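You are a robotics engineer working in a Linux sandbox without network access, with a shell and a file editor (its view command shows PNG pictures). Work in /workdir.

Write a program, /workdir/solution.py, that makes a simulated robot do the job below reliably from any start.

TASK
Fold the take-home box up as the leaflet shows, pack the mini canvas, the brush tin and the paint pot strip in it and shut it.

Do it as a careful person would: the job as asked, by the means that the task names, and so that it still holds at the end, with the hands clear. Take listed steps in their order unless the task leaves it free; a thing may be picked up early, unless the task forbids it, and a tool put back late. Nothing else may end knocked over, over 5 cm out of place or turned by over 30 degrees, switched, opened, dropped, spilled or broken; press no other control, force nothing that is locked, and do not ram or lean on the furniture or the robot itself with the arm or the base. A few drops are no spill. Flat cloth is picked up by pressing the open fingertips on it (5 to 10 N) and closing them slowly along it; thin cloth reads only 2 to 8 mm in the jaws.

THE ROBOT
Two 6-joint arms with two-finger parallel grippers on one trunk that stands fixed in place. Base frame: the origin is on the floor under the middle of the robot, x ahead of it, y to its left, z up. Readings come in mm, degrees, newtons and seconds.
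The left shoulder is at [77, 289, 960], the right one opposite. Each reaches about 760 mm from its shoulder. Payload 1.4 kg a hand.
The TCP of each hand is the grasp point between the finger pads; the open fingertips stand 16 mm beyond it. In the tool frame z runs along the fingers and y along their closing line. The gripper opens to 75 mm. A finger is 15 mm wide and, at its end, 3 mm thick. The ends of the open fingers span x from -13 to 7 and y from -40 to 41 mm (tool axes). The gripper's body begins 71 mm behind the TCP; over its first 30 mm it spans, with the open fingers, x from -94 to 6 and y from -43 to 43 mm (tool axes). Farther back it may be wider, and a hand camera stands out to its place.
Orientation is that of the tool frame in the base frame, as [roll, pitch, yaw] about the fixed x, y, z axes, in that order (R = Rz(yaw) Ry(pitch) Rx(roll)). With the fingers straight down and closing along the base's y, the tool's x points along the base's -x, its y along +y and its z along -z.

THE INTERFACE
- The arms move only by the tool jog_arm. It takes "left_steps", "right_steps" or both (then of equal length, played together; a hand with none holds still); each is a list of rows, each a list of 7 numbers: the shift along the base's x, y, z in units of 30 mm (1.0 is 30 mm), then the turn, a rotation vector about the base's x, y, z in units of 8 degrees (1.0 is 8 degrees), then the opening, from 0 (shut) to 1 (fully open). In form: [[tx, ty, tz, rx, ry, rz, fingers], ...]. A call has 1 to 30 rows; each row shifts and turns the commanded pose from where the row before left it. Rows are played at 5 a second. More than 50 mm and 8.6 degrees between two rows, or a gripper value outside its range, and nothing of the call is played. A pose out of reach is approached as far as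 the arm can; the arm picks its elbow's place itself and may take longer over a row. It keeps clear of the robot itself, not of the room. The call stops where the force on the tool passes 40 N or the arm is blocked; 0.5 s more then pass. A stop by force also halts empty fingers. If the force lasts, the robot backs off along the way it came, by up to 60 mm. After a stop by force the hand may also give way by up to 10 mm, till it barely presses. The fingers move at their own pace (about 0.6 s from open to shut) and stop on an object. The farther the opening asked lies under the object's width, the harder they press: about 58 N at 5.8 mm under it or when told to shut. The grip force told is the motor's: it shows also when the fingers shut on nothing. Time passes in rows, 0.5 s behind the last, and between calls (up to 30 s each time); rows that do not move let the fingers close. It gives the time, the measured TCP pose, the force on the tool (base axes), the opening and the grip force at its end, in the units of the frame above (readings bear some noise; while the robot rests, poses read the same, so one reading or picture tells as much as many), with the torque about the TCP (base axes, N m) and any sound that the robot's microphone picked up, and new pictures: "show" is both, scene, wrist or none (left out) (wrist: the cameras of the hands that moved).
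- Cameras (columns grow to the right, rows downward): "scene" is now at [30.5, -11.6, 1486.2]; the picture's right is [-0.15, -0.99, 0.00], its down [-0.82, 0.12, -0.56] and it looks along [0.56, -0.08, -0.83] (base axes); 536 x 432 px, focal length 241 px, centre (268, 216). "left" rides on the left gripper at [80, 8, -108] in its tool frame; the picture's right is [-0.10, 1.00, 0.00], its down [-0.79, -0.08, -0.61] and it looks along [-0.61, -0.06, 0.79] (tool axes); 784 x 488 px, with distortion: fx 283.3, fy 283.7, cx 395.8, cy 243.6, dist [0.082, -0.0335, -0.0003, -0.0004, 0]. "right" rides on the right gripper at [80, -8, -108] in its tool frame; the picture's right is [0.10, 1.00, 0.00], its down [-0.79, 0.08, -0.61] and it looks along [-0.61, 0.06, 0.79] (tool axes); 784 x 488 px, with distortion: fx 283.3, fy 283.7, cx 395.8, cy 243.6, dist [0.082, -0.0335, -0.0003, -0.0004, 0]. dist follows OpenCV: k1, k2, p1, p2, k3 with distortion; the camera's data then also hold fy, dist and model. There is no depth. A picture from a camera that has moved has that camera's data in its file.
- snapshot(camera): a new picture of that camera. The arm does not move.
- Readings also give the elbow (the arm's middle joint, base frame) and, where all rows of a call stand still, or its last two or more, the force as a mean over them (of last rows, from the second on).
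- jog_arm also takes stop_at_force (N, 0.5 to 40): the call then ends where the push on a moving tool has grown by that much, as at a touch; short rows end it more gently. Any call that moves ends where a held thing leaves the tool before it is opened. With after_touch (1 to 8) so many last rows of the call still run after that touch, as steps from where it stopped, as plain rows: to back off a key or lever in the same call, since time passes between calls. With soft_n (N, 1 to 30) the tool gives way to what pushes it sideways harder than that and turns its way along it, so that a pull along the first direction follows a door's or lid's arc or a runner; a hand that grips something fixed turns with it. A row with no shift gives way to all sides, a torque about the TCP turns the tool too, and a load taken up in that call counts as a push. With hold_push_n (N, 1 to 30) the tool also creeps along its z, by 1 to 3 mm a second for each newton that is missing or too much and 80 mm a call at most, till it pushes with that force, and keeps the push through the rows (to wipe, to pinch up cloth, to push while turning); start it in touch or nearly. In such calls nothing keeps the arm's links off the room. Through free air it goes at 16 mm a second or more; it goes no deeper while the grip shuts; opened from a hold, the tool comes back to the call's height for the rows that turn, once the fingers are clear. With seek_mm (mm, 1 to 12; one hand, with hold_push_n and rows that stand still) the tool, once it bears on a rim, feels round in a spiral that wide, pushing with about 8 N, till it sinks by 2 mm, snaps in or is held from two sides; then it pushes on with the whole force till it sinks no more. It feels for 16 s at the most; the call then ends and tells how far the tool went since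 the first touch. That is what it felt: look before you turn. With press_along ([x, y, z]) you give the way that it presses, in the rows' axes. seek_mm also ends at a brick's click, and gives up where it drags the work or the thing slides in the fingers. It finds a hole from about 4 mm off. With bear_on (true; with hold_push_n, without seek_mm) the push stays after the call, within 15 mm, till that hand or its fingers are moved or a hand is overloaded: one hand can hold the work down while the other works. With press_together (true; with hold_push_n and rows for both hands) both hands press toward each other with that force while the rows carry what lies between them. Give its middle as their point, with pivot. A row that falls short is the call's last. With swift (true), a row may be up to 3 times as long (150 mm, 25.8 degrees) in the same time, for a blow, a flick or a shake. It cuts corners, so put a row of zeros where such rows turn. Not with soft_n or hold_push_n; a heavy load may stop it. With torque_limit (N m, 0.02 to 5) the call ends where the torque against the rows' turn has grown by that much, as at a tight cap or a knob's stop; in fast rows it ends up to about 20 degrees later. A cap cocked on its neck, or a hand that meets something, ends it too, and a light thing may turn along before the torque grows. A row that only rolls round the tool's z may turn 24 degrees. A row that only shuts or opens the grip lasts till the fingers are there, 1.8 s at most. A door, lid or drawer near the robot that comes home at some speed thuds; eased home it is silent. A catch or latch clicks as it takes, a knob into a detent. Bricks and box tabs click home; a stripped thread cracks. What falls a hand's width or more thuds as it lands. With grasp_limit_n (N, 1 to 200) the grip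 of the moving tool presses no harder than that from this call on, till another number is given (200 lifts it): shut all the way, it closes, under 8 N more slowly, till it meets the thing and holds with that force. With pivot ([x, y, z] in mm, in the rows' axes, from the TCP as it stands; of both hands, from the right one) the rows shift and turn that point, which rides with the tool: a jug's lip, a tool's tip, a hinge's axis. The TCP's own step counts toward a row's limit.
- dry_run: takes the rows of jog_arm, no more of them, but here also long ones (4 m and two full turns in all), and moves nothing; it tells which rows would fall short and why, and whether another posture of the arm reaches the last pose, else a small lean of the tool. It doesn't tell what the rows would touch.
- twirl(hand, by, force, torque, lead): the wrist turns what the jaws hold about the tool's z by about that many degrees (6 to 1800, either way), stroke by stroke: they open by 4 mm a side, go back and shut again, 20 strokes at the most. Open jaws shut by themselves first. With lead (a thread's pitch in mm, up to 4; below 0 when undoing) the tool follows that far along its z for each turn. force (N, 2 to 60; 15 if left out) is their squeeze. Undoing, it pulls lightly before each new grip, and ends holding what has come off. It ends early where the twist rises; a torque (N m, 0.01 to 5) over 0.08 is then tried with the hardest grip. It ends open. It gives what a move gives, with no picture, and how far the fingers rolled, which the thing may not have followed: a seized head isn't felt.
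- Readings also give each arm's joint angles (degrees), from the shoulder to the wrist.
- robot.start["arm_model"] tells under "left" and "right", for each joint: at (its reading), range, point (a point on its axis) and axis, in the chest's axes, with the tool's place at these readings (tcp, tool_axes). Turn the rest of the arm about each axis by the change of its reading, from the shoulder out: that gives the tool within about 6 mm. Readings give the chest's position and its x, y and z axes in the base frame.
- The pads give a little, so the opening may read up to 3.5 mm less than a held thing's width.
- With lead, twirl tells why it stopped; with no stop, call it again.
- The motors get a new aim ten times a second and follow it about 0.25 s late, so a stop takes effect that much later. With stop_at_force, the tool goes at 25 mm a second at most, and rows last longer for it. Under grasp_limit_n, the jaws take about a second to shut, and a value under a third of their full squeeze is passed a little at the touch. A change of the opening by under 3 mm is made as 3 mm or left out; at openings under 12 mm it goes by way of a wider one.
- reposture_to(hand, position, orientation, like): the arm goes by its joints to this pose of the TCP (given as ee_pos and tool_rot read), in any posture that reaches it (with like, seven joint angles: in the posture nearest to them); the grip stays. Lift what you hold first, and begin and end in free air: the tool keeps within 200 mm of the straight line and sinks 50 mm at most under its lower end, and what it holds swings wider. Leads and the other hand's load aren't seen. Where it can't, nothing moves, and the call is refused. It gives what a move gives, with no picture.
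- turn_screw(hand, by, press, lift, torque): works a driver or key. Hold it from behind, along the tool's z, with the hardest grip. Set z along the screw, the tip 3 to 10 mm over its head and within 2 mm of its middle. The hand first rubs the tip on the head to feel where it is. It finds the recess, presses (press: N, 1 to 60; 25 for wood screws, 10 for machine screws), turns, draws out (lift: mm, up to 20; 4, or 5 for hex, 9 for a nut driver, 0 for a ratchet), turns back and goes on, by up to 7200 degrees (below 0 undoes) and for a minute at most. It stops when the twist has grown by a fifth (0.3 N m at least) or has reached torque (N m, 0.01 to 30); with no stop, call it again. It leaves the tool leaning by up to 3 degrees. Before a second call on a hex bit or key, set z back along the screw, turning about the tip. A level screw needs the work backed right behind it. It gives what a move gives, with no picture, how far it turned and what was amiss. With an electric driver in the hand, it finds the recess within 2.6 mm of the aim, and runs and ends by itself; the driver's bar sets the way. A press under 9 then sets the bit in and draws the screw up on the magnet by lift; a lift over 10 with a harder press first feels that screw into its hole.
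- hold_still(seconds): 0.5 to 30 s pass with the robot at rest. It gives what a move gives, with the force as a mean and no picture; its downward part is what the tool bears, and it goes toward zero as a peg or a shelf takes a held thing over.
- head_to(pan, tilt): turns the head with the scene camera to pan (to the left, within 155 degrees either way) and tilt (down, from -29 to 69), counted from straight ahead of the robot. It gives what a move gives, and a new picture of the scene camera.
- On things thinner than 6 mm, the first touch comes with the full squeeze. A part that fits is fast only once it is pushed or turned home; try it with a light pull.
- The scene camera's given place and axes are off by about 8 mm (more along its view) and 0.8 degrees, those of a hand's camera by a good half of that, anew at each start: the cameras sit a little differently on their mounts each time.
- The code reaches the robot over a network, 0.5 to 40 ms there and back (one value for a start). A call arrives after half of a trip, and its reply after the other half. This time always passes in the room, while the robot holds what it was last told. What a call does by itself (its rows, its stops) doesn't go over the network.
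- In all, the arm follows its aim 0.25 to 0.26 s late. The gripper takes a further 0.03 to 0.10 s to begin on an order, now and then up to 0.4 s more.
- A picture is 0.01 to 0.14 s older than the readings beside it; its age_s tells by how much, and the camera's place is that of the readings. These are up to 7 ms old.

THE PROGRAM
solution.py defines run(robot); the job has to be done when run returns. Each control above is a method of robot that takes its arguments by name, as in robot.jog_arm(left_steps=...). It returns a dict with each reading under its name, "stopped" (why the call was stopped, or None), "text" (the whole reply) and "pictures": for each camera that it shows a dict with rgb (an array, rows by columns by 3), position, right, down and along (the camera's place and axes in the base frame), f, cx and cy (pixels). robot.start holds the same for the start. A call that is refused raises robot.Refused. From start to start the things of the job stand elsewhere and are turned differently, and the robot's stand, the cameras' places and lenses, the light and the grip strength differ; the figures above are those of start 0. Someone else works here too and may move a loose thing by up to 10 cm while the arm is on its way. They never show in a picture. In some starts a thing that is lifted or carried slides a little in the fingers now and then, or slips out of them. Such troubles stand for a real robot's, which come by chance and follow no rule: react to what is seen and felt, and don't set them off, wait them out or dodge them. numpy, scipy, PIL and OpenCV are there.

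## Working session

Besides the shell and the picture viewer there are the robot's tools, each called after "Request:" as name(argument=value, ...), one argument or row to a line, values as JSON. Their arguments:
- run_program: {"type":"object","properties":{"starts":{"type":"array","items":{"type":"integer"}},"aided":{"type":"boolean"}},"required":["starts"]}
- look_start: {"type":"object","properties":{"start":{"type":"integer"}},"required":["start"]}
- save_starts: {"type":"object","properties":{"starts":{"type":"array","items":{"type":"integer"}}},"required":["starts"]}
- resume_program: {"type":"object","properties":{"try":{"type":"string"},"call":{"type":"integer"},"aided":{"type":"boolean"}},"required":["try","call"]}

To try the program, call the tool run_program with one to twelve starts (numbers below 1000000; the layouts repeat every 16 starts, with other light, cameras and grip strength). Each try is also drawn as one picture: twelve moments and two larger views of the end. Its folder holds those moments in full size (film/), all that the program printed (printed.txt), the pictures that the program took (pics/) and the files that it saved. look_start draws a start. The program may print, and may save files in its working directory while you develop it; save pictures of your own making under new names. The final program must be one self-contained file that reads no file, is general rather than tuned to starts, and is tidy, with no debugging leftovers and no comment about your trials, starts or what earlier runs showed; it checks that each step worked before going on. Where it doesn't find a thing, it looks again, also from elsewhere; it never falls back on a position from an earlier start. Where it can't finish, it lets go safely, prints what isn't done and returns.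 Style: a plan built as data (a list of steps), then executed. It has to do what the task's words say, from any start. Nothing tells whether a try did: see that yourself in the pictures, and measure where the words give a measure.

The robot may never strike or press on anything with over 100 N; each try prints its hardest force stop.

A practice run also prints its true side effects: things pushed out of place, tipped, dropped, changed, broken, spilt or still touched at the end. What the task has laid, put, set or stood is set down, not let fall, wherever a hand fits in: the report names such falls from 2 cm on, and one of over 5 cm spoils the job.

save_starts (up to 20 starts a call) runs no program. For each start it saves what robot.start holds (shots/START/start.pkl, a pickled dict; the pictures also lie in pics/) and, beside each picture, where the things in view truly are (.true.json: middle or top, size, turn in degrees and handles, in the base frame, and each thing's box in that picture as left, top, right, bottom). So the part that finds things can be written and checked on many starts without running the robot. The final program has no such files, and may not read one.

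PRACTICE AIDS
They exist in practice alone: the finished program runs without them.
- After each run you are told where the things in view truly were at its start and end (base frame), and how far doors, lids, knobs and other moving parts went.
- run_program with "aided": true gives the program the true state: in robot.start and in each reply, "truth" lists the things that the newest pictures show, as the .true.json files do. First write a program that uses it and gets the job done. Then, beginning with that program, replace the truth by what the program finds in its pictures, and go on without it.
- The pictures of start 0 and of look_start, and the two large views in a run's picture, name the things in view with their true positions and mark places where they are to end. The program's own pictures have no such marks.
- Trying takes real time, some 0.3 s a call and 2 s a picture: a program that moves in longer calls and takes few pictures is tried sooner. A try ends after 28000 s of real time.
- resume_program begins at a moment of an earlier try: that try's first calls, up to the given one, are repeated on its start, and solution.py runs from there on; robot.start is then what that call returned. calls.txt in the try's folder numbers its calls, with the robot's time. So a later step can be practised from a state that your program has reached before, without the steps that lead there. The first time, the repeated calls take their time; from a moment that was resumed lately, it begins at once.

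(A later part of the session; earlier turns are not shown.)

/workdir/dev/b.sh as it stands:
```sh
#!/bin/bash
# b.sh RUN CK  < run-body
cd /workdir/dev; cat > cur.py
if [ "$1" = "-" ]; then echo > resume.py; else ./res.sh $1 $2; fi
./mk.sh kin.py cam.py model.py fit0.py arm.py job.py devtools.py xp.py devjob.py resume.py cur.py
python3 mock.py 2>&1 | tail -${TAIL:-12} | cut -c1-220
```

```bash
cd /workdir/src; cat arm.py model.py
```

```text
HANDS = ('left', 'right')
TIP = np.array([2.0, 0.0, 16.0])
LINK_MASSES = (1.24, 0.85, 0.46, 0.35, 0.7)
ERROR_SIZE = np.r_[[2.5] * 6, [0.2, 0.15, 0.6], [1.0] * 3, [10.0] * 3, [0.08] * 6, [0.5] * 3]
ERROR_MEAN = np.r_[[0.0] * 6, [0.05, 0.0, 0.5], 0, 0, 0, 0, 0, 0, [0.2, 0.1, 0.05, 0.0, 0.1, 0.06], 0, 0, 0]

JOINT_STIFFNESS = np.radians([80e3, 80e3, 80e3, 10e3, 10e3, 10e3])

UNMODELLED = np.diag([0.25] * 3 + [1.0] * 3) ** 2
LINK_FLEX = np.array([0.04, 0.04, 0.04, 0.4, 0.4, 0.4])
MOST_LEAD = 100.0

class Arm:
    load = np.zeros(6)

    def __init__(self, start, name):
        self.name = name
        self.kin = Kin(start, name)
        self.read(start)
        cam = Cam(start['pictures'][name])
        p, R = np.array(start[name + '_ee_pos']), rpy(start[name + '_tool_rot'])
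        self.mount_R, self.mount_t = R.T @ cam.R, R.T @ (cam.t - p)
        self.cmd = (p, R)
        self.goal = self.q.copy()
        self.side = np.zeros(6)
        self.up = np.array([0.42, 0.9, 0.75, 0.9, 0.8, 0.7])
        self.down = -np.array([0.42, 1.1, 1.2, 0.9, 0.8, 0.7])
        self.q_cmd = self.q.copy()
        self.opening = 75.0
        self.error = ERROR_MEAN.copy()
        self.fix = np.zeros(6)
        self.seen = []

    def read(self, reply):
        self.q = self.kin.ik(np.array(reply[self.name + '_ee_pos']), rpy(reply[self.name + '_tool_rot']), np.array(reply[self.name + '_joint angles'])[USED], clip=False)[0]
        self.gap = reply[self.name + '_finger_gap']
        self.force = np.array(reply[self.name + '_force'])

    def gravity(self, q):
        p, R, pts, axs = self.kin.chain(q)
        at = [(pts[1] + pts[2]) / 2, (pts[2] + pts[3]) / 2, (pts[3] + pts[4]) / 2, pts[5], p + R @ [-35, 0, -85]]
        moment = [sum(m * (c - pts[j]) for m, c in zip(LINK_MASSES[j - 1:], at[j - 1:])) for j in (1, 2, 3)]
        return np.array([0, *(np.cross(m, -0.00981 * Z) @ a for m, a in zip(moment, axs[1:4])), 0, 0])

    def yielding(self, q, wrench):
        """How far the joints' aims must lead for the hand to push with this force (N) and torque (N mm)."""
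        return self.torque(q, wrench) / JOINT_STIFFNESS + self.flex(q, wrench)

    def bearable(self, q, wrench):
        """The wrench, scaled down so that the aim doesn't lead so far that the arm counts as blocked."""
        lead = self.kin.jac(q) @ self.yielding(q, wrench)
        return wrench / max(1, np.linalg.norm(lead[:3]) / MOST_LEAD, np.linalg.norm(lead[3:]) / 21)

    def torque(self, q, wrench):
        return self.kin.jac(q).T @ (wrench * np.r_[[180 / np.pi] * 3, 1, 1, 1])

    def flex(self, q, wrench):
        return self.torque(q, wrench) * LINK_FLEX / 1000

    def drag(self, q):
        return np.array([1, 0.4 + 0.125 * abs(self.gravity(q)[1]), 1, 1, 1, 1])

    def joint_error(self, load, side, e):
        return e[:6] + np.r_[0, e[6:9], 0, 0] * load - e[15:21] * side

    def true(self, q=None, side=None, e=None, load=None, fixed=True):
        q = self.q - self.flex(self.q, self.load) if q is None else q
        e = self.error if e is None else e
        p, R = self.kin.fk(q + self.joint_error(self.gravity(q) if load is None else load, self.side if side is None else side, e))
        Q, base = from_rotvec(e[9:12]), self.kin.point[0]
        p, R = Q @ (p - base) + base + e[12:15], Q @ R
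        return (p + self.fix[3:], from_rotvec(self.fix[:3]) @ R) if fixed else (p, R)

    def tip(self):
        p, R = self.true()
        return p + R @ TIP

    def solve(self, p, R, q0=None, side=None):
        q0 = self.goal if q0 is None else q0
        e = self.error
        Q, base = from_rotvec(e[9:12]), self.kin.point[0]
        off = self.joint_error(self.gravity(q0), 0 * q0 if side is None else side, e)
        q, miss = self.kin.ik(Q.T @ (p - self.fix[3:] - e[12:15] - base) + base, Q.T @ from_rotvec(-self.fix[:3]) @ R, q0 + off, clip=False)
        return q - self.joint_error(self.gravity(q - off), 0 * q0 if side is None else side, e), miss

    def reach(self, p, R):
        """Joint angles for a pose, found afresh, or None."""
        toward = p - self.kin.point[0]
        q = np.array([np.degrees(np.arctan2(toward[1], toward[0])), 25, 80, 70, 90, 0.0])
        q[5] = rotvec(self.kin.fk(q)[1].T @ R)[2]
        q, miss = self.solve(p, R, q)
        q = (q + 180) % 360 - 180
        return q if miss < 1 else None

    def slack(self, way, q=None):
        """The least room that the joints keep to their limits along these poses."""
        q, least = self.reach(*way[0][:2]) if q is None else q, 90
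        for p, R, *_ in way:
            if q is None:
                return -90
            q, miss = self.solve(p, R, q)
            hull = HAND_HULL @ R.T + p
            least = min(least, self.margin(q) if miss < 1 else -90, np.maximum(hull[:, 0] - 198, hull[:, 2] - 865).min() / 3)
        return least

    def margin(self, q):
        return np.min(np.minimum(q - self.kin.range[:, 0], self.kin.range[:, 1] - q) - [0, 0, 8, 0, 0, 0])

    def camera(self, pic):
        cam = Cam(pic)
        p, R = self.true()
        cam.R, cam.t = R @ from_rotvec(self.error[21:]) @ self.mount_R, p + R @ self.mount_t
        cam.pivot, cam.mask = p, hand_mask(cam, p, R, hand_parts(self.gap), 4)
        return cam

    def hide(self, cam):
        """Marks what this arm covers in a picture taken from the head."""
        p, R = self.true()
        joints = self.kin.chain(self.q)[2]
        for a, b, radius in zip(joints[1:], joints[2:], (62, 55, 45, 42)):
            for c in np.linspace(a, b, 12):
                depth = (c - cam.t) @ cam.R[:, 2]
                cv2.circle(cam.mask, tuple(int(u) for u in cam.project(c)), int(radius * cam.f[0] * np.linalg.norm(c - cam.t) / max(depth, 150) ** 2), 1, -1)
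        cam.mask |= hand_mask(cam, p, R, hand_parts(self.gap) + [HAND_HULL[:12], HAND_HULL[[0, 1, 2, 3, 12, 13, 14, 15]]], 3)

    def learn(self, cam, spread):
        """Takes in where the hand's camera was found to be; what the arm's model can't explain is kept as a passing fix."""
        q = self.q - self.flex(self.q, self.load)
        self.seen.append((q, self.side.copy(), self.gravity(q), cam.R.copy(), cam.t.copy(), spread))
        self.refit()
        self.fix = UNMODELLED @ np.linalg.solve(UNMODELLED + spread, self.miss(self.seen[-1], self.error))

    def miss(self, obs, e):
        q, side, load, Rc, tc, cov = obs
        p, R = self.true(q, side, e, load, fixed=False)
        Q = Rc @ (R @ from_rotvec(e[21:]) @ self.mount_R).T
        return np.r_[rotvec(Q), tc - p - Q @ R @ self.mount_t]

    def varied(self, most):
        """The newest sightings, with no more than two in like postures."""
        kept = []
        for obs in self.seen[::-1]:
            if len(kept) < most and sum(np.abs(obs[0] - o[0]).max() < 15 for o in kept) < 2:
                kept.append(obs)
        return kept

    def refit(self):
        obs = self.varied(20)
        white = [np.linalg.inv(np.linalg.cholesky(2 * o[5] + UNMODELLED)) for o in obs]
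        def res(e):
            return np.concatenate([w @ self.miss(o, e) for o, w in zip(obs, white)] + [(e - ERROR_MEAN) / ERROR_SIZE])
        e = self.error
        for _ in range(2):
            r = res(e)
            J = np.stack([(res(e + 0.01 * d) - r) / 0.01 for d in np.eye(len(e))], 1)
            w = np.r_[1 / np.sqrt(1 + (r[:-len(e)] / 2) ** 2), np.ones(len(e))]
            e = e - np.linalg.solve(J.T @ (J * w[:, None]), J.T @ (w * r))
        self.error = e

FINGER_PARTS = [
    [(7, 0, 16), (7, 1.6, 16), (-3, 0, 16), (-3, 1.6, 16), (7, 0, -4), (7, 5, -4), (-23, 0, -4), (-23, 5, -4)],
    [(7, 0, -4), (7, 5, -4), (-23, 0, -4), (-23, 5, -4), (7, 0, -45), (7, 23, -45), (-64, 0, -45), (-64, 23, -45)],
    [(7, 0, -45), (7, 24, -45), (-64, 0, -45), (-64, 24, -45), (7, 0, -66), (7, 27, -66), (-80, 0, -66), (-80, 27, -66)],
    [(8, -40, -60), (8, 27, -60), (-80, -40, -60), (-80, 27, -60), (8, -40, -72), (8, 27, -72), (-80, -40, -72), (-80, 27, -72)],
]
BODY_PART = [(x, y, z) for x in (8, -94) for y in (-45, 45) for z in (-70, -150)]

HAND_HULL = np.array(BODY_PART + [(x, y, z) for x, z in ((102, -88), (102, -130), (-4, -270), (-84, -270)) for y in (-30, 30)], float)

def hand_parts(gap):
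    parts = [(np.array(part, float) + [0, gap / 2, 0]) * [1, s, 1] for part in FINGER_PARTS for s in (1, -1)]
    return parts + [np.array(BODY_PART, float)]

def finger_points(gap):
    """Points on the fingers' outer edges, from the place between their tips."""
    return np.array([(x, s * (gap / 2 + np.interp(d, [0, 20, 61], [2.6, 6, 24])), -d) for d in range(0, 62, 2) for x in (5, -5 - d) for s in (1, -1)])

def hand_mask(cam, p, R, parts, grow):
    mask = np.zeros(cam.rgb.shape[:2], np.uint8)
    for part in parts:
        uv = cam.project(part @ R.T + p)
        cv2.fillConvexPoly(mask, cv2.convexHull(np.clip(uv, -3000, 3000).astype(np.int32)), 1)
    return cv2.dilate(mask, np.ones((2 * grow + 1,) * 2, np.uint8))

def between(a, b, s):
    return a[0] + s * (b[0] - a[0]), from_rotvec(s * rotvec(b[1] @ a[1].T)) @ a[1]

class Rig:
    def __init__(self, robot):
        self.robot = robot
        self.reply = robot.start
        self.arm = {h: Arm(robot.start, h) for h in HANDS}
        self.clicks = 0

    def take(self, reply):
        self.reply = reply
        self.clicks += sum(line.count('click') for line in reply['text'].split('\n') if line.startswith('heard'))
        for arm in self.arm.values():
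            arm.read(reply)

    def joint_path(self, arm, way, speed):
        """way: list of (p, R[, opening[, wrench]]); gives joint goals, openings and wrenches, one for each row."""
        pose, q, opening, load, out = arm.true(arm.goal, 0 * arm.goal), arm.goal, arm.opening, arm.load, []
        for p, R, *rest in way:
            new = rest[0] if rest and rest[0] is not None else opening
            wrench = rest[1] if len(rest) > 1 else np.zeros(6)
            n = int(np.ceil(max(0.1, np.linalg.norm(p - pose[0]) / speed, np.linalg.norm(rotvec(R @ pose[1].T)) / min(6.0, 2 + speed / 5), np.linalg.norm(wrench[:3] - load[:3]) / 6)))
            for i in range(1, n + 1):
                q, miss = arm.solve(*between(pose, (p, R), i / n), q)
                if miss > 1 or arm.margin(q) < 0.5:
                    raise Trouble(f'the {arm.name} hand cannot reach {np.round(p)} {np.round(q)}')
                push = load + (wrench - load) * i / n
                out.append((q, new, arm.bearable(q, push)))
            pose, opening, load = (p, R), new, wrench
        return out

    def play(self, paths, show=None, from_reading=False, **options):
        n = max(len(path) for path in paths.values())
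        rows = {h: [] for h in paths}
        for i in range(n):
            steps = {}
            for h, path in paths.items():
                arm = self.arm[h]
                q, arm.opening, arm.load = path[min(i, len(path) - 1)]
                arm.side = np.clip(arm.side + (q - arm.goal) / 0.05, -1, 1)
                if from_reading:
                    off = q + arm.flex(q, arm.load) - arm.q + arm.error[15:21] * arm.side
                    arm.side = np.where(np.abs(off) > 0.15, np.sign(off), arm.side)
                arm.goal = q
                lead = np.where(arm.side > 0, arm.up, -arm.down) * arm.side * arm.drag(q) + arm.error[15:21] * arm.side
                arm.q_cmd = np.clip(q + lead + arm.yielding(q, arm.load), arm.kin.range[:, 0] + 0.4, arm.kin.range[:, 1] - 0.4)
                p, R = arm.kin.fk(arm.q_cmd)
                steps[h] = np.r_[(p - arm.cmd[0]) / 30, rotvec(R @ arm.cmd[1].T) / 8]
                arm.cmd = (p, R)
            k = int(np.ceil(max(0.1, *(max(np.linalg.norm(s[:3]) / 1.6, np.linalg.norm(s[3:]) / 1.05) for s in steps.values()))))
            for h, s in steps.items():
                rows[h] += [[*map(float, s / k), float(np.clip(self.arm[h].opening / 75, 0, 1))]] * k
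        n = len(rows[h])
        for i in range(0, n, 30):
            args = {h + '_steps': r[i:i + 30] for h, r in rows.items()}
            if show and i + 30 >= n:
                args['show'] = show
            self.take(self.robot.jog_arm(**args, **options))
            if self.reply['stopped'] or 'out of reach' in self.reply['text']:
                self.recover(paths)
                return False
        return True

    def recover(self, moved):
        """A stop sets both hands' aims to where they are; a hand that only held something takes up its push again."""
        for h, arm in self.arm.items():
            if h in moved or self.reply['stopped']:
                arm.cmd = arm.kin.fk(arm.q)
            if h in moved:
                arm.goal, arm.q_cmd, arm.side, arm.load = arm.q.copy(), arm.q.copy(), np.zeros(6), np.zeros(6)
        for h, arm in self.arm.items():
            if h not in moved and self.reply['stopped']:
                self.play({h: [(arm.goal, arm.opening, arm.load * s) for s in (0.25, 0.5, 0.75, 1)]})

    def move(self, ways, speed=30, settle=0, **options):
        paths = {h: self.joint_path(self.arm[h], way, speed) for h, way in ways.items()}
        n = max(len(path) for path in paths.values()) + (4 if settle else 0)
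        ok = self.play({h: path + path[-1:] * (n - len(path)) for h, path in paths.items()}, **options)
        for _ in range(settle if ok else 0):
            if not self.settle(list(ways)):
                break
        return ok

    def follow(self, h, way, most, speed=8, within=3.0, tries=4):
        """Follows waypoints against an unknown load, pushing the harder the more the hand lags; gives the last lag."""
        arm = self.arm[h]
        force = arm.load[:3]
        for p, R, opening, *_ in way:
            lever = np.vstack([np.eye(3), np.cross(R @ TIP, np.eye(3)).T])
            for n in range(tries):
                path = self.joint_path(arm, [(p, R, opening, lever @ force)], speed)
                self.play({h: path + path[-1:]}, from_reading=True)
                lag = p + R @ TIP - arm.tip()
                give = np.stack([(arm.kin.jac(arm.goal) @ arm.yielding(arm.goal, w))[:3] for w in lever.T], 1)
                force = force + 0.55 * np.linalg.solve(give + 0.3 * np.eye(3), lag)
                force = force / max(1, np.linalg.norm(force) / most)
                if np.linalg.norm(lag) < within:
                    break
        return lag

    def swing(self, goals):
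        """Moves hands through free air by their joints; goals: hand -> (p, R, opening)."""
        paths = {}
        for h, (p, R, opening, *_) in goals.items():
            arm = self.arm[h]
            arm.fix = np.zeros(6)
            q = arm.reach(p, R)
            if q is None or arm.margin(q) < 0.5:
                raise Trouble(f'the {h} hand cannot reach {np.round(p)} {q}')
            (p0, R0), (p1, R1) = arm.kin.fk(arm.goal), arm.kin.fk(q)
            n = int(np.ceil(max(1, np.linalg.norm(p1 - p0) / 36, np.abs(q - arm.goal).max() / 7, np.linalg.norm(rotvec(R1 @ R0.T)) / 7)))
            paths[h] = [(arm.goal + (q - arm.goal) * min(1, i / n), opening, np.zeros(6)) for i in range(1, n + 3)]
        return self.play(paths)

    def go(self, h, p, R, *opening, **options):
        return self.move({h: [(np.array(p, float), R, *opening)]}, **options)

    def settle(self, hands, within=1.2):
        paths = {}
        for h in hands:
            arm = self.arm[h]
            lead = (arm.q_cmd - arm.q) / arm.drag(arm.q)
            arm.up += 0.7 * np.where(arm.side > 0.99, np.clip(lead, 0.2, 2.2) - arm.up, 0)
            arm.down += 0.7 * np.where(arm.side < -0.99, np.clip(lead, -2.2, -0.2) - arm.down, 0)
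            want, have = arm.true(arm.goal, 0 * arm.goal), arm.true()
            if np.linalg.norm(want[0] - have[0]) > within:
                off = arm.goal - (arm.q - arm.error[15:21] * arm.side)
                arm.side = np.where(np.abs(off) > 0.12, np.sign(off), arm.side)
                paths[h] = [(arm.goal, arm.opening, arm.load)] * 4
        return bool(paths) and self.play(paths)

    def wait(self, seconds):
        self.take(self.robot.hold_still(seconds=seconds))

    def picture(self, name):
        pic = self.robot.snapshot(camera=name)['pictures'][name]
        return self.arm[name].camera(pic) if name in HANDS else Cam(pic)

def tool(along, camera_side):
    z = unit(along)
    x = unit(np.array(camera_side, float) - z * (z @ camera_side))
    return np.c_[x, np.cross(z, x), z]

class Trouble(Exception):
    pass

def find_tips(cam, p, R, gap):
    out = []
    for s in (1, -1):
        u = cam.project(p + R @ [7, s * (gap / 2 + 1), 16])
        x0, y0 = int(u[0]) - 30, int(u[1]) - 35
        w = cv2.resize(cam.rgb[y0:y0 + 80, x0:x0 + 60, 0].astype(np.float32), None, fx=4, fy=4, interpolation=cv2.INTER_CUBIC)
        _, label = cv2.connectedComponents((w < (np.percentile(w, 3) + np.percentile(w, 70)) / 2).astype(np.uint8))
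        if not label[-1].any():
            return None
        ys, xs = np.nonzero(label == np.bincount(label[-1][label[-1] > 0]).argmax())
        top = ys.min()
        out.append([x0 + (xs[(ys >= top + 2) & (ys < top + 6)].mean() + 0.5) / 4 - 0.5, y0 + top / 4 - 0.5])
    r = cam.ray(np.array(out)) @ R
    A, span = np.c_[r[0], -r[1]], np.array([0, gap + 2.0, 0])
    k = np.linalg.lstsq(A, span, rcond=None)[0]
    return np.array([7, 0, 13.2]) - (r[0] * k[0] + r[1] * k[1]) / 2 if np.linalg.norm(A @ k - span) < 3 else None
TABLE = 730.0
CARD = 2.8

def mirrored(half):
    return half + [(-x, y) for x, y in half[::-1]]

def make_panels():
    """name: (parent, hinge point, hinge axis, outline in the flat blank)."""
    p = {
        'base': (None, (0, 0), (0, 0), mirrored([(86.4, -91.6), (86.4, 91.6)])),
        'front': ('base', (0, -91.6), (-1, 0), mirrored([(87.4, -144.6), (87.4, -91.6)])),
        'top': ('front', (0, -144.6), (-1, 0), mirrored([(83.3, -151.4), (83.3, -144.6)])),
        'inner': ('top', (0, -151.4), (-1, 0), mirrored([(30.8, -200.6), (31.5, -203.4), (63.8, -203.4), (64.5, -200.6), (81, -200.6), (83.3, -151.4)])),
        'back': ('base', (0, 91.6), (1, 0), mirrored([(87, 91.6), (87, 144.4)])),
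        'lid': ('back', (0, 144.4), (1, 0), mirrored([(82.5, 144.4), (82.5, 316)])),
        'flap': ('lid', (0, 316), (1, 0), mirrored([(76.5, 316), (66, 361)])),
    }
    for n, s in (('N', 1), ('F', -1)):
        def half(points):
            return [(s * x, y) for x, y in points][::s]
        p['side' + n] = ('base', (s * 86.4, 0), (0, -s), half([(86.4, -88), (139.7, -88), (139.7, 88), (86.4, 88)]))
        p['fear' + n] = ('side' + n, (0, -88.2), (-1, 0), half([(89, -147.2), (128.5, -147.2), (138, -126.5), (138, -88), (89, -88)]))
        p['bear' + n] = ('side' + n, (0, 88.2), (1, 0), half([(89, 88), (138, 88), (138, 126), (128.5, 146.5), (89, 146.5)]))
        p['wing' + n] = ('lid', (s * 82.5, 0), (0, -s), half([(82.5, 147.5), (99.5, 155.5), (113, 172), (126, 197), (126, 287), (82.5, 309)]))
    return p

PANELS = make_panels()

def frames(angles):
    """Where each panel's flat coordinates lie in the box's frame: name -> (R, t)."""
    out = {}
    for name, (parent, point, axis, _) in PANELS.items():
        if parent is None:
            out[name] = (np.eye(3), np.zeros(3))
            continue
        R, t = out[parent]
        Q = rot([*axis, 0], angles.get(name, 0.0))
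        h = np.array([*point, CARD / 2])
        out[name] = (R @ Q, R @ (h - Q @ h) + t)
    return out

HINGES = list(PANELS)[1:]

def carried(name):
    """A panel and all that hang on it."""
    return [name] + [n for child, p in PANELS.items() if p[0] == name for n in carried(child)]

def inside(outline, points):
    """Which points lie in the convex hull of an outline."""
    walls = ConvexHull(outline).equations
    return (points[..., :2] @ walls[:, :2].T + walls[:, 2]).max(-1) < 0

class Box:
    """Where the blank lies and how far its hinges are bent. In its frame y runs from the front to the lid."""

    def __init__(self, x, y, yaw, angle=None):
        self.place = np.array([x, y, yaw], float)
        self.angle = dict(angle or dict.fromkeys(HINGES, 0.0))

    @property
    def R(self):
        return rot(Z, self.place[2])

    @property
    def t(self):
        return np.r_[self.place[:2], TABLE]

    def frames(self, **angles):
        return frames({**self.angle, **angles})

    def point(self, name, flat, **angles):
        R, t = self.frames(**angles)[name]
        return R @ flat + t

    def world_frames(self, **angles):
        R, t = self.R, self.t
        return {name: (R @ Q, R @ s + t) for name, (Q, s) in self.frames(**angles).items()}
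```

```bash
cd /workdir/src; cat spy.py devjob.py load.py b.sh; cut -c1-210 ../runs/079_start9/log.txt | sed -n 1,117p
```

```text
import pickle, os, base64, zlib, traceback
np.set_printoptions(suppress=True, precision=1, linewidth=200)
NAMES = {'right side': 'sideN', 'left side': 'sideF', 'right front ear': 'fearN', 'left front ear': 'fearF', 'right back ear': 'bearN', 'left back ear': 'bearF', 'front wall': 'front', 'wall top': 'top', 'inner wall': 'inner', 'back wall': 'back', 'lid': 'lid', 'lid flap': 'flap', 'right lid wing': 'wingN', 'left lid wing': 'wingF'}
class Spy:
    """dev only: logs every call."""
    def __init__(self, robot):
        self.robot, self.start, self.Refused = robot, robot.start, robot.Refused
        self.log, self.n, self.truth, self.rig, self.job, self.told = [], 0, {}, None, None, {}
        self.see(robot.start)
    def see(self, r):
        for t in r.get('truth', []) or []:
            self.truth[t['name'].replace('take-home box ', '')] = dict(t, n=self.n)
    def __getattr__(self, name):
        f = getattr(self.robot, name)
        def call(**kw):
            r = f(**kw)
            self.n += 1
            self.see(r)
            self.time = r.get('time_s', self.__dict__.get('time', 0))
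            extra = [l[:60] for l in r['text'].split('\n') if not l.startswith(('time_s', 'left_', 'right_', 'chest', 'head', 'left joints', 'right joints', 'truth', 'taken', 'stop'))]
            if r['stopped'] or extra: print('   !', self.n, (r['stopped'] or '')[:70], *extra)
            d = {k: v for k, v in r.items() if k != 'text'}
            d.update(n=self.n, call=name, kw=kw, pictures={c: {k: v for k, v in p.items() if k != 'rgb'} for c, p in (r.get('pictures') or {}).items()})
            if self.rig is not None:
                d['arms'] = {h: dict(goal=a.goal.copy(), side=a.side.copy(), q_cmd=a.q_cmd.copy(), error=a.error.copy(), fix=a.fix.copy(), mount_t=a.mount_t.copy(), q=a.q.copy(), gap=a.gap, load=a.load.copy()) for h, a in self.rig.arm.items()}
            if getattr(self.job, 'box', None) is not None:
                d['box'] = (self.job.box.place.copy(), dict(self.job.box.angle))
            self.log.append(d)
            return r
        return call
    def ckpt(self, name):
        st = dict(n=self.n, clicks=self.rig.clicks, truth=self.truth, offset=self.__dict__.get('offset'), job={k: (vars(v) if k == 'box' else v) for k, v in vars(self.job).items() if k not in ('rig', 'views')}, arms={h: {k: (vars(v) if k == 'kin' else v) for k, v in vars(a).items()} for h, a in self.rig.arm.items()})
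        pickle.dump(st, open(f'ck_{name}.pkl', 'wb'))
        print('CKPT', name, self.n, end=' ')
    def save(self):
        pickle.dump(self.log, open('log.pkl', 'wb'))
    def angles(self):
        return {v: self.truth[k]['now'] for k, v in NAMES.items() if k in self.truth}
    def state(self, full=False):
        if 'take-home box' not in self.truth: return ''
        b = self.truth['take-home box']
        a = self.angles()
        a['box'] = np.array([*b['centre'], b['yaw'] % 360, b['tilt']], float)
        old = {} if full else self.told
        new = {k: v for k, v in a.items() if np.abs(v - old.get(k, 0)).max() > 1.2}
        old.update(new)
        return ' '.join(f"{k}={','.join(f'{x:.0f}' for x in np.atleast_1d(v))}" for k, v in new.items())

def begin(robot):
    spy = Spy(robot)
    if 'RESUME' in globals():
        st = pickle.loads(zlib.decompress(base64.b64decode(RESUME)))
        rig = Rig.__new__(Rig); rig.robot, rig.reply, rig.arm, rig.clicks = spy, robot.start, {}, st.get('clicks', 0)
        for h, v in st['arms'].items():
            a = Arm.__new__(Arm); vars(a).update(v)
            k = Kin.__new__(Kin); vars(k).update(v['kin']); a.kin = k
            rig.arm[h] = a
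        spy.n = st['n']; spy.truth = {**st['truth'], **spy.truth}; spy.offset = st['offset']
    else:
        rig = Rig(spy)
    spy.rig = rig
    return spy, rig, st if 'RESUME' in globals() else None
def _tell(self, tag, h=None, fit=None, item=None, peek=False):
    spy = self.rig.robot
    if peek and spy.truth: spy.snapshot(camera=h)
    f = lambda v, k=0: ','.join(f'{x:.{k}f}' for x in np.atleast_1d(v))
    out = f'{spy.n} {tag}'
    if fit is not None:
        out += f' [{f(fit.hits)}|{f(100 * fit.share)}%]'
        if tag.endswith('aim'): out += f' {h[0]} {f(fit.moved[-6:], 1)}'
        elif 'take-home box' in spy.truth:
            b = spy.truth['take-home box']
            off = fit.box.place - [*b['centre'][:2], b['yaw'] % 360]
            if spy.__dict__.get('offset') is None or tag.startswith('table'): spy.offset = off
            bad = {k: (fit.box.angle[k], v) for k, v in spy.angles().items() if abs(fit.box.angle[k] - v) > 3.5}
            out += f' off={f(off - spy.offset, 1)} ' + ' '.join(f'{k}:{a:.0f}/{v:.0f}' for k, (a, v) in bad.items())
        else:
            out += f' {f(fit.box.place)} ' + ' '.join(f'{k}={a:.0f}' for k, a in fit.box.angle.items() if abs(a - spy.told.get(k, 0)) > 3)
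            spy.told.update({k: a for k, a in fit.box.angle.items() if abs(a - spy.told.get(k, 0)) > 3})
    elif h is not None:
        a, Rb, tb = self.rig.arm[h], self.box.R, self.box.t
        p, R = a.true(); pg, Rg = self.here(h)
        out += f" {h[0]} {f(Rb.T @ (p + R @ TIP - tb))} e={f(Rb.T @ (p - pg))}/{f(Rb.T @ rotvec(R @ Rg.T))} F={f(Rb.T @ a.force)} g={a.gap}/{self.rig.reply[h + '_finger_force']:.0f}"
    if item is not None:
        out += f' at {f(self.items[item])}'
        if item in spy.truth: out += f" true {f(spy.truth[item]['centre'])},{spy.truth[item]['yaw'] % 180:.0f}"
    print(out, spy.state())
Worker.tell = _tell
Worker.ck = lambda self, name: self.rig.robot.ckpt(name)

LOOKS = []
def _record():
    view, look, register = Worker.view, Worker.look, Worker.register
    def v(self, name, doubt=None):
        w = view(self, name, doubt)
        LOOKS.append(dict(kind='view', n=self.rig.robot.n, name=name, doubt=w.doubt[::3], cam=deepcopy(vars(w.cam)), prior=self.box and deepcopy(vars(self.box)), truth=self.rig.robot.angles(), tbox=self.rig.robot.truth.get('take-home box'), offset=self.rig.robot.__dict__.get('offset')))
        return w
    def l(self, *hands, **k):
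        LOOKS.append(dict(kind='look', n=self.rig.robot.n, hands=hands, k=k))
        return look(self, *hands, **k)
    v.__name__, l.__name__ = 'view', 'look'
    Worker.view, Worker.look = v, l
_record()

def dev(robot, steps):
    import contextlib, io, sys
    text = io.StringIO()
    with contextlib.redirect_stdout(sys.stdout if 'MOCK' in globals() else text):
        spy, rig, st = begin(robot)
        job = spy.job = Job(rig)
        if st:
            vars(job).update(st['job'])
            job.box = Box(*st['job']['box']['place'], st['job']['box']['angle'])
        end = 'END'
        try:
            for step in steps:
                if isinstance(step, str):
                    spy.ckpt(step)
                    continue
                if not isinstance(step, Step):
                    step = Step(str(step[0]), step[0] if callable(step[0]) else getattr(Job, step[0]), step[1:], None, 1)
                if step in PLAN and PLAN.index(step) > 2: spy.ckpt(str(PLAN.index(step)))
                print(f'== {step.what[:40]} t={getattr(spy, "time", 0) if "time" in vars(spy) else 0:.0f}')
                perform(job, step)
                if 'AFTER' in globals(): AFTER(step)
        except Exception as e:
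            traceback.print_exc(file=sys.stdout)
            end = f'FAILED {step.what}: {e!r}'[:150]
        print(end)
        spy.save()
        if 'MOCK' not in globals(): pickle.dump(LOOKS, open('looks.pkl', 'wb'))
    open('log.txt', 'w').write(text.getvalue())
    print(end)
import os,glob,pickle,sys,json,time
D='/workdir/src'
for f in ('kin','cam','model','see','things','arm'):
    if os.path.exists(f'{D}/{f}.py'): exec(compile(open(f'{D}/{f}.py').read(),f+'.py','exec'))
np.set_printoptions(suppress=True,precision=1,linewidth=200)
def rundir(n,s='*'): return glob.glob(f'/workdir/runs/{n:03d}_start{s}')[0]
def log(n,s='*'): return pickle.load(open(rundir(n,s)+'/log.pkl','rb'))
def tile(ims,cols,out='/workdir/pics/a.png',f=1):
    h=max(i.shape[0] for i in ims);w=max(i.shape[1] for i in ims)
    W=np.zeros((h*((len(ims)+cols-1)//cols),w*cols,3),np.uint8)
    for i,im in enumerate(ims): W[(i//cols)*h:(i//cols)*h+im.shape[0],(i%cols)*w:(i%cols)*w+im.shape[1]]=im
    cv2.imwrite(out,cv2.resize(W[...,::-1],None,fx=f,fy=f,interpolation=cv2.INTER_AREA))
NAMES={'right side': 'sideN', 'left side': 'sideF', 'right front ear': 'fearN', 'left front ear': 'fearF', 'right back ear': 'bearN', 'left back ear': 'bearF', 'front wall': 'front', 'wall top': 'top', 'inner wall': 'inner', 'back wall': 'back', 'lid': 'lid', 'lid flap': 'flap', 'right lid wing': 'wingN', 'left lid wing': 'wingF'}
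def true_box(things):
    T={t['name'].replace('take-home box ',''):t for t in things}
    b=T['take-home box']
    return Box(*b['centre'][:2],b['yaw']%360,{**dict.fromkeys(HINGES,0.0),**{v:T[k]['now'] for k,v in NAMES.items() if k in T}})
def show(view,box,sc=1,crop=None):
    im=cv2.resize(view.cam.rgb,None,fx=sc,fy=sc,interpolation=cv2.INTER_CUBIC)
    i,P,ac=view.edges(box); off,found,free=view.match(P,ac,1.5*view.fine)
    for uv,o,f,fr in zip((view.cam.project(P)+.5)*sc-.5,off,found,free):
        if np.abs(uv).max()<5000: cv2.circle(im,tuple(np.rint(uv*16).astype(int)),20,(0,0,255) if not fr else (0,255,0) if f and abs(o)<.8*view.fine else (255,0,0),-1,cv2.LINE_AA,4)
    if crop:
        u=(view.cam.project(box.t+box.R@[0,80,0])*sc).astype(int); x0=max(0,u[0]-crop[0]//2); y0=max(0,u[1]-crop[1]//2)
        im=im[y0:y0+crop[1],x0:x0+crop[0]]
    return im
#!/bin/bash
# b.sh RUN_DIR|- CK  < run-body ; S="layouts for the mock"
cd /workdir/src; cat > cur.py
if [ "$1" = "-" ]; then echo > resume.py; else python3 - "$@" <<'P'
import sys,glob,base64,zlib,pickle
r=sys.argv[1].split(':'); d=glob.glob(f'/workdir/runs/{int(r[0]):03d}_start'+(r[1] if len(r)>1 else '*'))[0]
b=open(f'{d}/ck_{sys.argv[2]}.pkl','rb').read()
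open('resume.py','w').write('RESUME = "%s"\n'%base64.b64encode(zlib.compress(b)).decode())
print(d.split('/')[-1],'call',pickle.loads(b)['n'])
P
fi
cat head.py kin.py cam.py model.py see.py things.py arm.py const.py job1.py job2.py job3.py plan0.py plan.py spy.py devjob.py resume.py cur.py > ../solution.py; python3 -m py_compile ../solution.py
OMP_NUM_THREADS=1 OPENBLAS_NUM_THREADS=1 python3 mock.py $S 2>&1 | tail -${TAIL:-25} | cut -c1-200
== find the blank and the things to pack t=0
2 table 292.0 668.0 506.0 [307|94%] off=0.0,0.0,0.0  box=443,-136,731,189,0
== find the hands t=3
4 aim [225|96%] l 3.0,0.3,1.5,-4.9,-13.9,5.6 
5 aim [267|96%] r -2.0,2.5,-1.2,11.5,16.6,3.4 
== make room t=6
8 sight paint pot strip [-2. -4.  0.] 
8 carry left (0, 0, 0, 0) to [452. 307.  19.] at 480,112,19 true 486,120,739,19 
13 grip l -79,-241,7 e=-2,0,1/-0,0,0 F=1,-0,2 g=23.8/23 
19 down l -83,-439,9 e=-3,-0,3/0,1,0 F=-1,-1,8 g=23.8/22 
24 sight paint pot strip [ 5. -2. -1.] 
24 left it at 457,305,18 true 459,309,739,18 
CKPT 3 24 == lay the blank straight t=38
26 aim [117|98%] r -0.2,0.4,0.0,4.6,1.6,4.3 
35 look [187,234|71,95%] off=-0.2,-0.1,0.5  box=403,-154,731,190,0
37 aim [112|92%] r 0.8,1.1,-0.4,2.2,2.2,0.6 
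41 aim [174|91%] l 0.6,0.1,0.1,1.9,-2.0,1.5 
53 look [168,239|58,95%] off=-0.7,-0.1,-0.2  box=402,-156,732,185,0
CKPT 4 54 == calibrate the left hand t=77
57 aim [103|56%] l -0.2,0.1,0.2,5.0,0.4,-2.4 
60 aim [114|97%] l -0.6,0.0,1.1,-2.3,2.0,1.3 
63 aim [84|93%] l 0.5,-0.6,0.3,0.9,0.5,-0.7 
66 aim [170|87%] l 0.2,0.1,-0.1,1.5,2.6,-0.9 
67 mount [  76.7    9.3 -108.6] was [  80.1    7.1 -106.7] 
CKPT 5 67 == calibrate the right hand t=98
71 aim [138|87%] r 0.1,0.4,0.7,1.4,-1.5,1.4 
74 aim [53|93%] r -0.3,0.6,0.4,1.2,-1.0,1.8 
77 aim [68|99%] r 0.2,-0.3,-0.3,1.9,2.6,0.4 
80 aim [118|70%] r 0.1,0.5,-0.4,3.6,3.6,0.3 
81 mount [  77.6   -9.7 -110.8] was [  79.9   -9.6 -108.9] 
CKPT 6 81 == fold the far side up t=120
83 aim [110|93%] r 0.1,-0.0,0.2,3.3,0.4,-0.4 
91 look [201,238|93,97%] off=2.6,1.9,0.4  box=368,-166,731,185,0
91 stroke sideF from -0: [59 56  0  1] 
93 aim [95|99%] r -0.1,0.6,0.1,1.2,-1.8,0.7 
97 top r -86,4,22 e=14,4,-5/2,-2,-0 F=7,-3,21 g=45.2/0 sideF=5 box=351,-176,732,185,0
104 look [182,234|80,96%] off=2.7,1.5,-0.0  sideF=6 box=365,-172,731,186,0
106 poor aim [50|42%] r -0.1,0.1,-0.1,1.6,-0.7,-1.3 
116 look [214,237|93,97%] off=2.2,1.4,-0.1  box=375,-162,731,186,0
116 stroke sideF from 4: [59 56  0  1] 
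118 aim [92|100%] r -0.0,0.4,0.1,0.3,-1.1,-0.1 
122 top r -89,4,25 e=12,3,-2/1,-2,-1 F=5,0,23 g=47.9/16 sideF=64 box=363,-176,731,189,0
129 unexplained back -0 sideF=34 box=379,-166,732,188,0
129 look [285,283|86,92%] off=1.6,2.0,0.2 sideF:44/34 
129 stroke sideF from 44: [136.  25.   0.   1.] 
131 aim [85|99%] r 0.0,0.1,-0.1,-1.4,0.5,0.4 
134 top r -61,-1,5 e=7,-1,-3/-1,-2,0 F=-4,-0,11 g=15.3/2 sideF=110 box=363,-169,731,189,0
141 look [281,304|92,97%] off=2.4,1.7,-0.1  sideF=62
143 aim [87|60%] r -0.1,0.6,0.2,1.5,-0.9,-0.5 
152 look [287,274|88,88%] off=1.6,1.8,0.5  box=380,-161,731,188,0
152 stroke sideF from 61: [137  25   0   1] 
154 aim [127|94%] r 0.1,0.3,0.0,0.2,-0.6,-0.1 
158 top r -50,-3,6 e=10,-3,-3/-1,-2,0 F=-4,-1,11 g=24.1/1 sideF=110 box=358,-167,731,190,0
165 look [291,301|94,96%] off=2.1,1.8,0.5  sideF=63
167 aim [165|95%] r -0.1,0.8,-0.4,1.6,2.1,1.4 
171 aim [157|95%] l 0.3,-0.2,-0.4,0.1,0.1,1.1 
183 unexplained back 0 box=369,-158,732,184,0
183 look [256,290|89,92%] off=2.4,1.4,-0.1  
183 stroke sideF from 62: [137  25   0   1] 
185 aim [125|93%] r 0.4,0.3,-0.1,1.4,-1.1,0.0 
188 top r -49,-2,7 e=10,-2,-3/-1,-3,0 F=-4,-0,9 g=24.5/2 sideF=111 box=346,-163,731,185,0
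195 look [272,297|95,95%] off=2.3,2.0,0.1  sideF=64 box=348,-161,731,185,0
197 aim [142|93%] r 0.1,0.9,0.4,2.7,-2.4,0.7 
206 look [283,286|92,91%] off=2.0,1.1,0.5  box=372,-158,731,184,0
206 stroke sideF from 62: [137  25   0   1] 
208 aim [126|95%] r 0.3,0.3,-0.1,0.4,-0.8,-0.2 
211 top r -49,-1,6 e=11,-1,-3/-0,-2,0 F=-5,-0,11 g=26.5/1 sideF=112 box=352,-162,731,185,0
218 look [259,292|91,94%] off=2.0,1.6,0.4  sideF=64 box=350,-161,731,185,0
220 poor aim [36|24%] r -0.0,-0.0,-0.0,0.8,-0.0,-0.7 
229 look [256,294|82,94%] off=1.6,1.9,0.6  box=375,-158,731,184,0
229 stroke sideF from 63: [137  25   0   1] 
231 aim [129|96%] r 0.3,0.3,-0.1,0.4,-0.8,-0.1 
235 top r -50,-1,7 e=9,-1,-3/-1,-2,0 F=-4,-2,10 g=25.8/0 sideF=112 box=356,-161,731,185,0
242 unexplained back 0 sideF=65
242 unexplained bearF 0 
242 look [98,298|35,95%] off=1.5,1.5,0.6 bearF:4/0 
244 poor aim [49|32%] r -0.0,0.1,-0.1,0.7,0.1,-0.6 
253 unexplained back 0 box=375,-158,731,185,0
253 unexplained bearF 4 
253 look [126,294|41,95%] off=2.0,1.7,0.0 bearF:5/0 
253 stroke sideF from 63: [137  25   0   1] 
255 aim [127|96%] r 0.3,0.3,-0.1,0.4,-0.8,-0.2 
259 top r -51,-1,7 e=8,-1,-3/-1,-2,0 F=-5,-1,11 g=26.9/1 sideF=112 box=358,-162,731,186,0
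266 look [260,300|91,96%] off=1.7,2.1,0.4 bearF:5/0 sideF=65 box=354,-162,731,186,0
268 aim [138|94%] r -0.0,0.7,0.3,2.1,-2.0,0.8 
276 unexplained back 0 box=375,-158,731,186,0
276 look [279,296|90,95%] off=1.9,1.4,-0.2 bearF:5/0 
276 stroke sideF from 62: [137  25   0   1] 
278 aim [120|89%] r 0.2,0.4,-0.3,0.3,-0.9,-0.2 
282 top r -50,-0,7 e=9,0,-3/-1,-2,0 F=-5,-1,9 g=26.5/1 sideF=112 box=357,-162,731,186,0
289 look [276,299|90,96%] off=2.1,0.9,0.7 bearF:5/0 sideF=65 box=356,-160,731,186,0
291 poor aim [69|46%] r -0.1,0.2,0.1,0.9,-0.2,-0.5 
301 look [329,297|94,95%] off=2.3,1.7,0.7 bearF:5/0 box=381,-157,731,185,0
301 stroke sideF from 63: [137  25   0   1] 
303 aim [127|95%] r 0.2,0.3,-0.1,0.8,-1.0,-0.4 
307 top r -50,-0,7 e=9,-0,-3/-1,-2,0 F=-5,-1,10 g=26.9/1 sideF=113 box=364,-162,731,187,0
314 look [293,302|95,96%] off=1.7,1.2,0.8 bearF:5/0 sideF=65 box=363,-160,731,186,0
314 stroke sideF from 63: [137  25   0   1] 
316 aim [128|94%] r 0.1,0.4,-0.1,1.0,-0.8,-0.2 
319 top r -49,-0,7 e=10,-0,-3/-1,-2,0 F=-5,-1,10 g=26.5/2 sideF=112 box=343,-165,731,188,0
326 look [299,290|97,96%] off=1.7,1.6,0.7 bearF:5/0 sideF=66 box=344,-163,731,187,0
328 aim [129|89%] r -0.0,0.5,0.3,2.0,-1.0,0.2 
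337 unexplained back 0 box=377,-158,731,186,0
337 unexplained bearF 5 
337 look [140,300|45,96%] off=1.5,1.5,0.4 bearF:7/0 
337 stroke sideF from 62: [137  25   0   1] 
339 aim [127|95%] r 0.3,0.4,-0.2,0.3,-0.6,-0.3 
343 top r -49,-0,6 e=11,0,-3/-1,-2,0 F=-5,-1,10 g=24.5/0 sideF=112 box=355,-164,731,188,0
350 look [291,300|95,96%] off=2.1,1.8,-0.1 bearF:7/0 sideF=66 box=355,-162,731,188,0
Traceback (most recent call last):
  File "solution.py", line 1828, in dev
    perform(job, step)
    ~~~~~~~^^^^^^^^^^^
  File "solution.py", line 1674, in perform
    raise Trouble(trouble)
<run_path>.Trouble: it did not come out right
FAILED fold the far side up: Trouble('it did not come out right')
```

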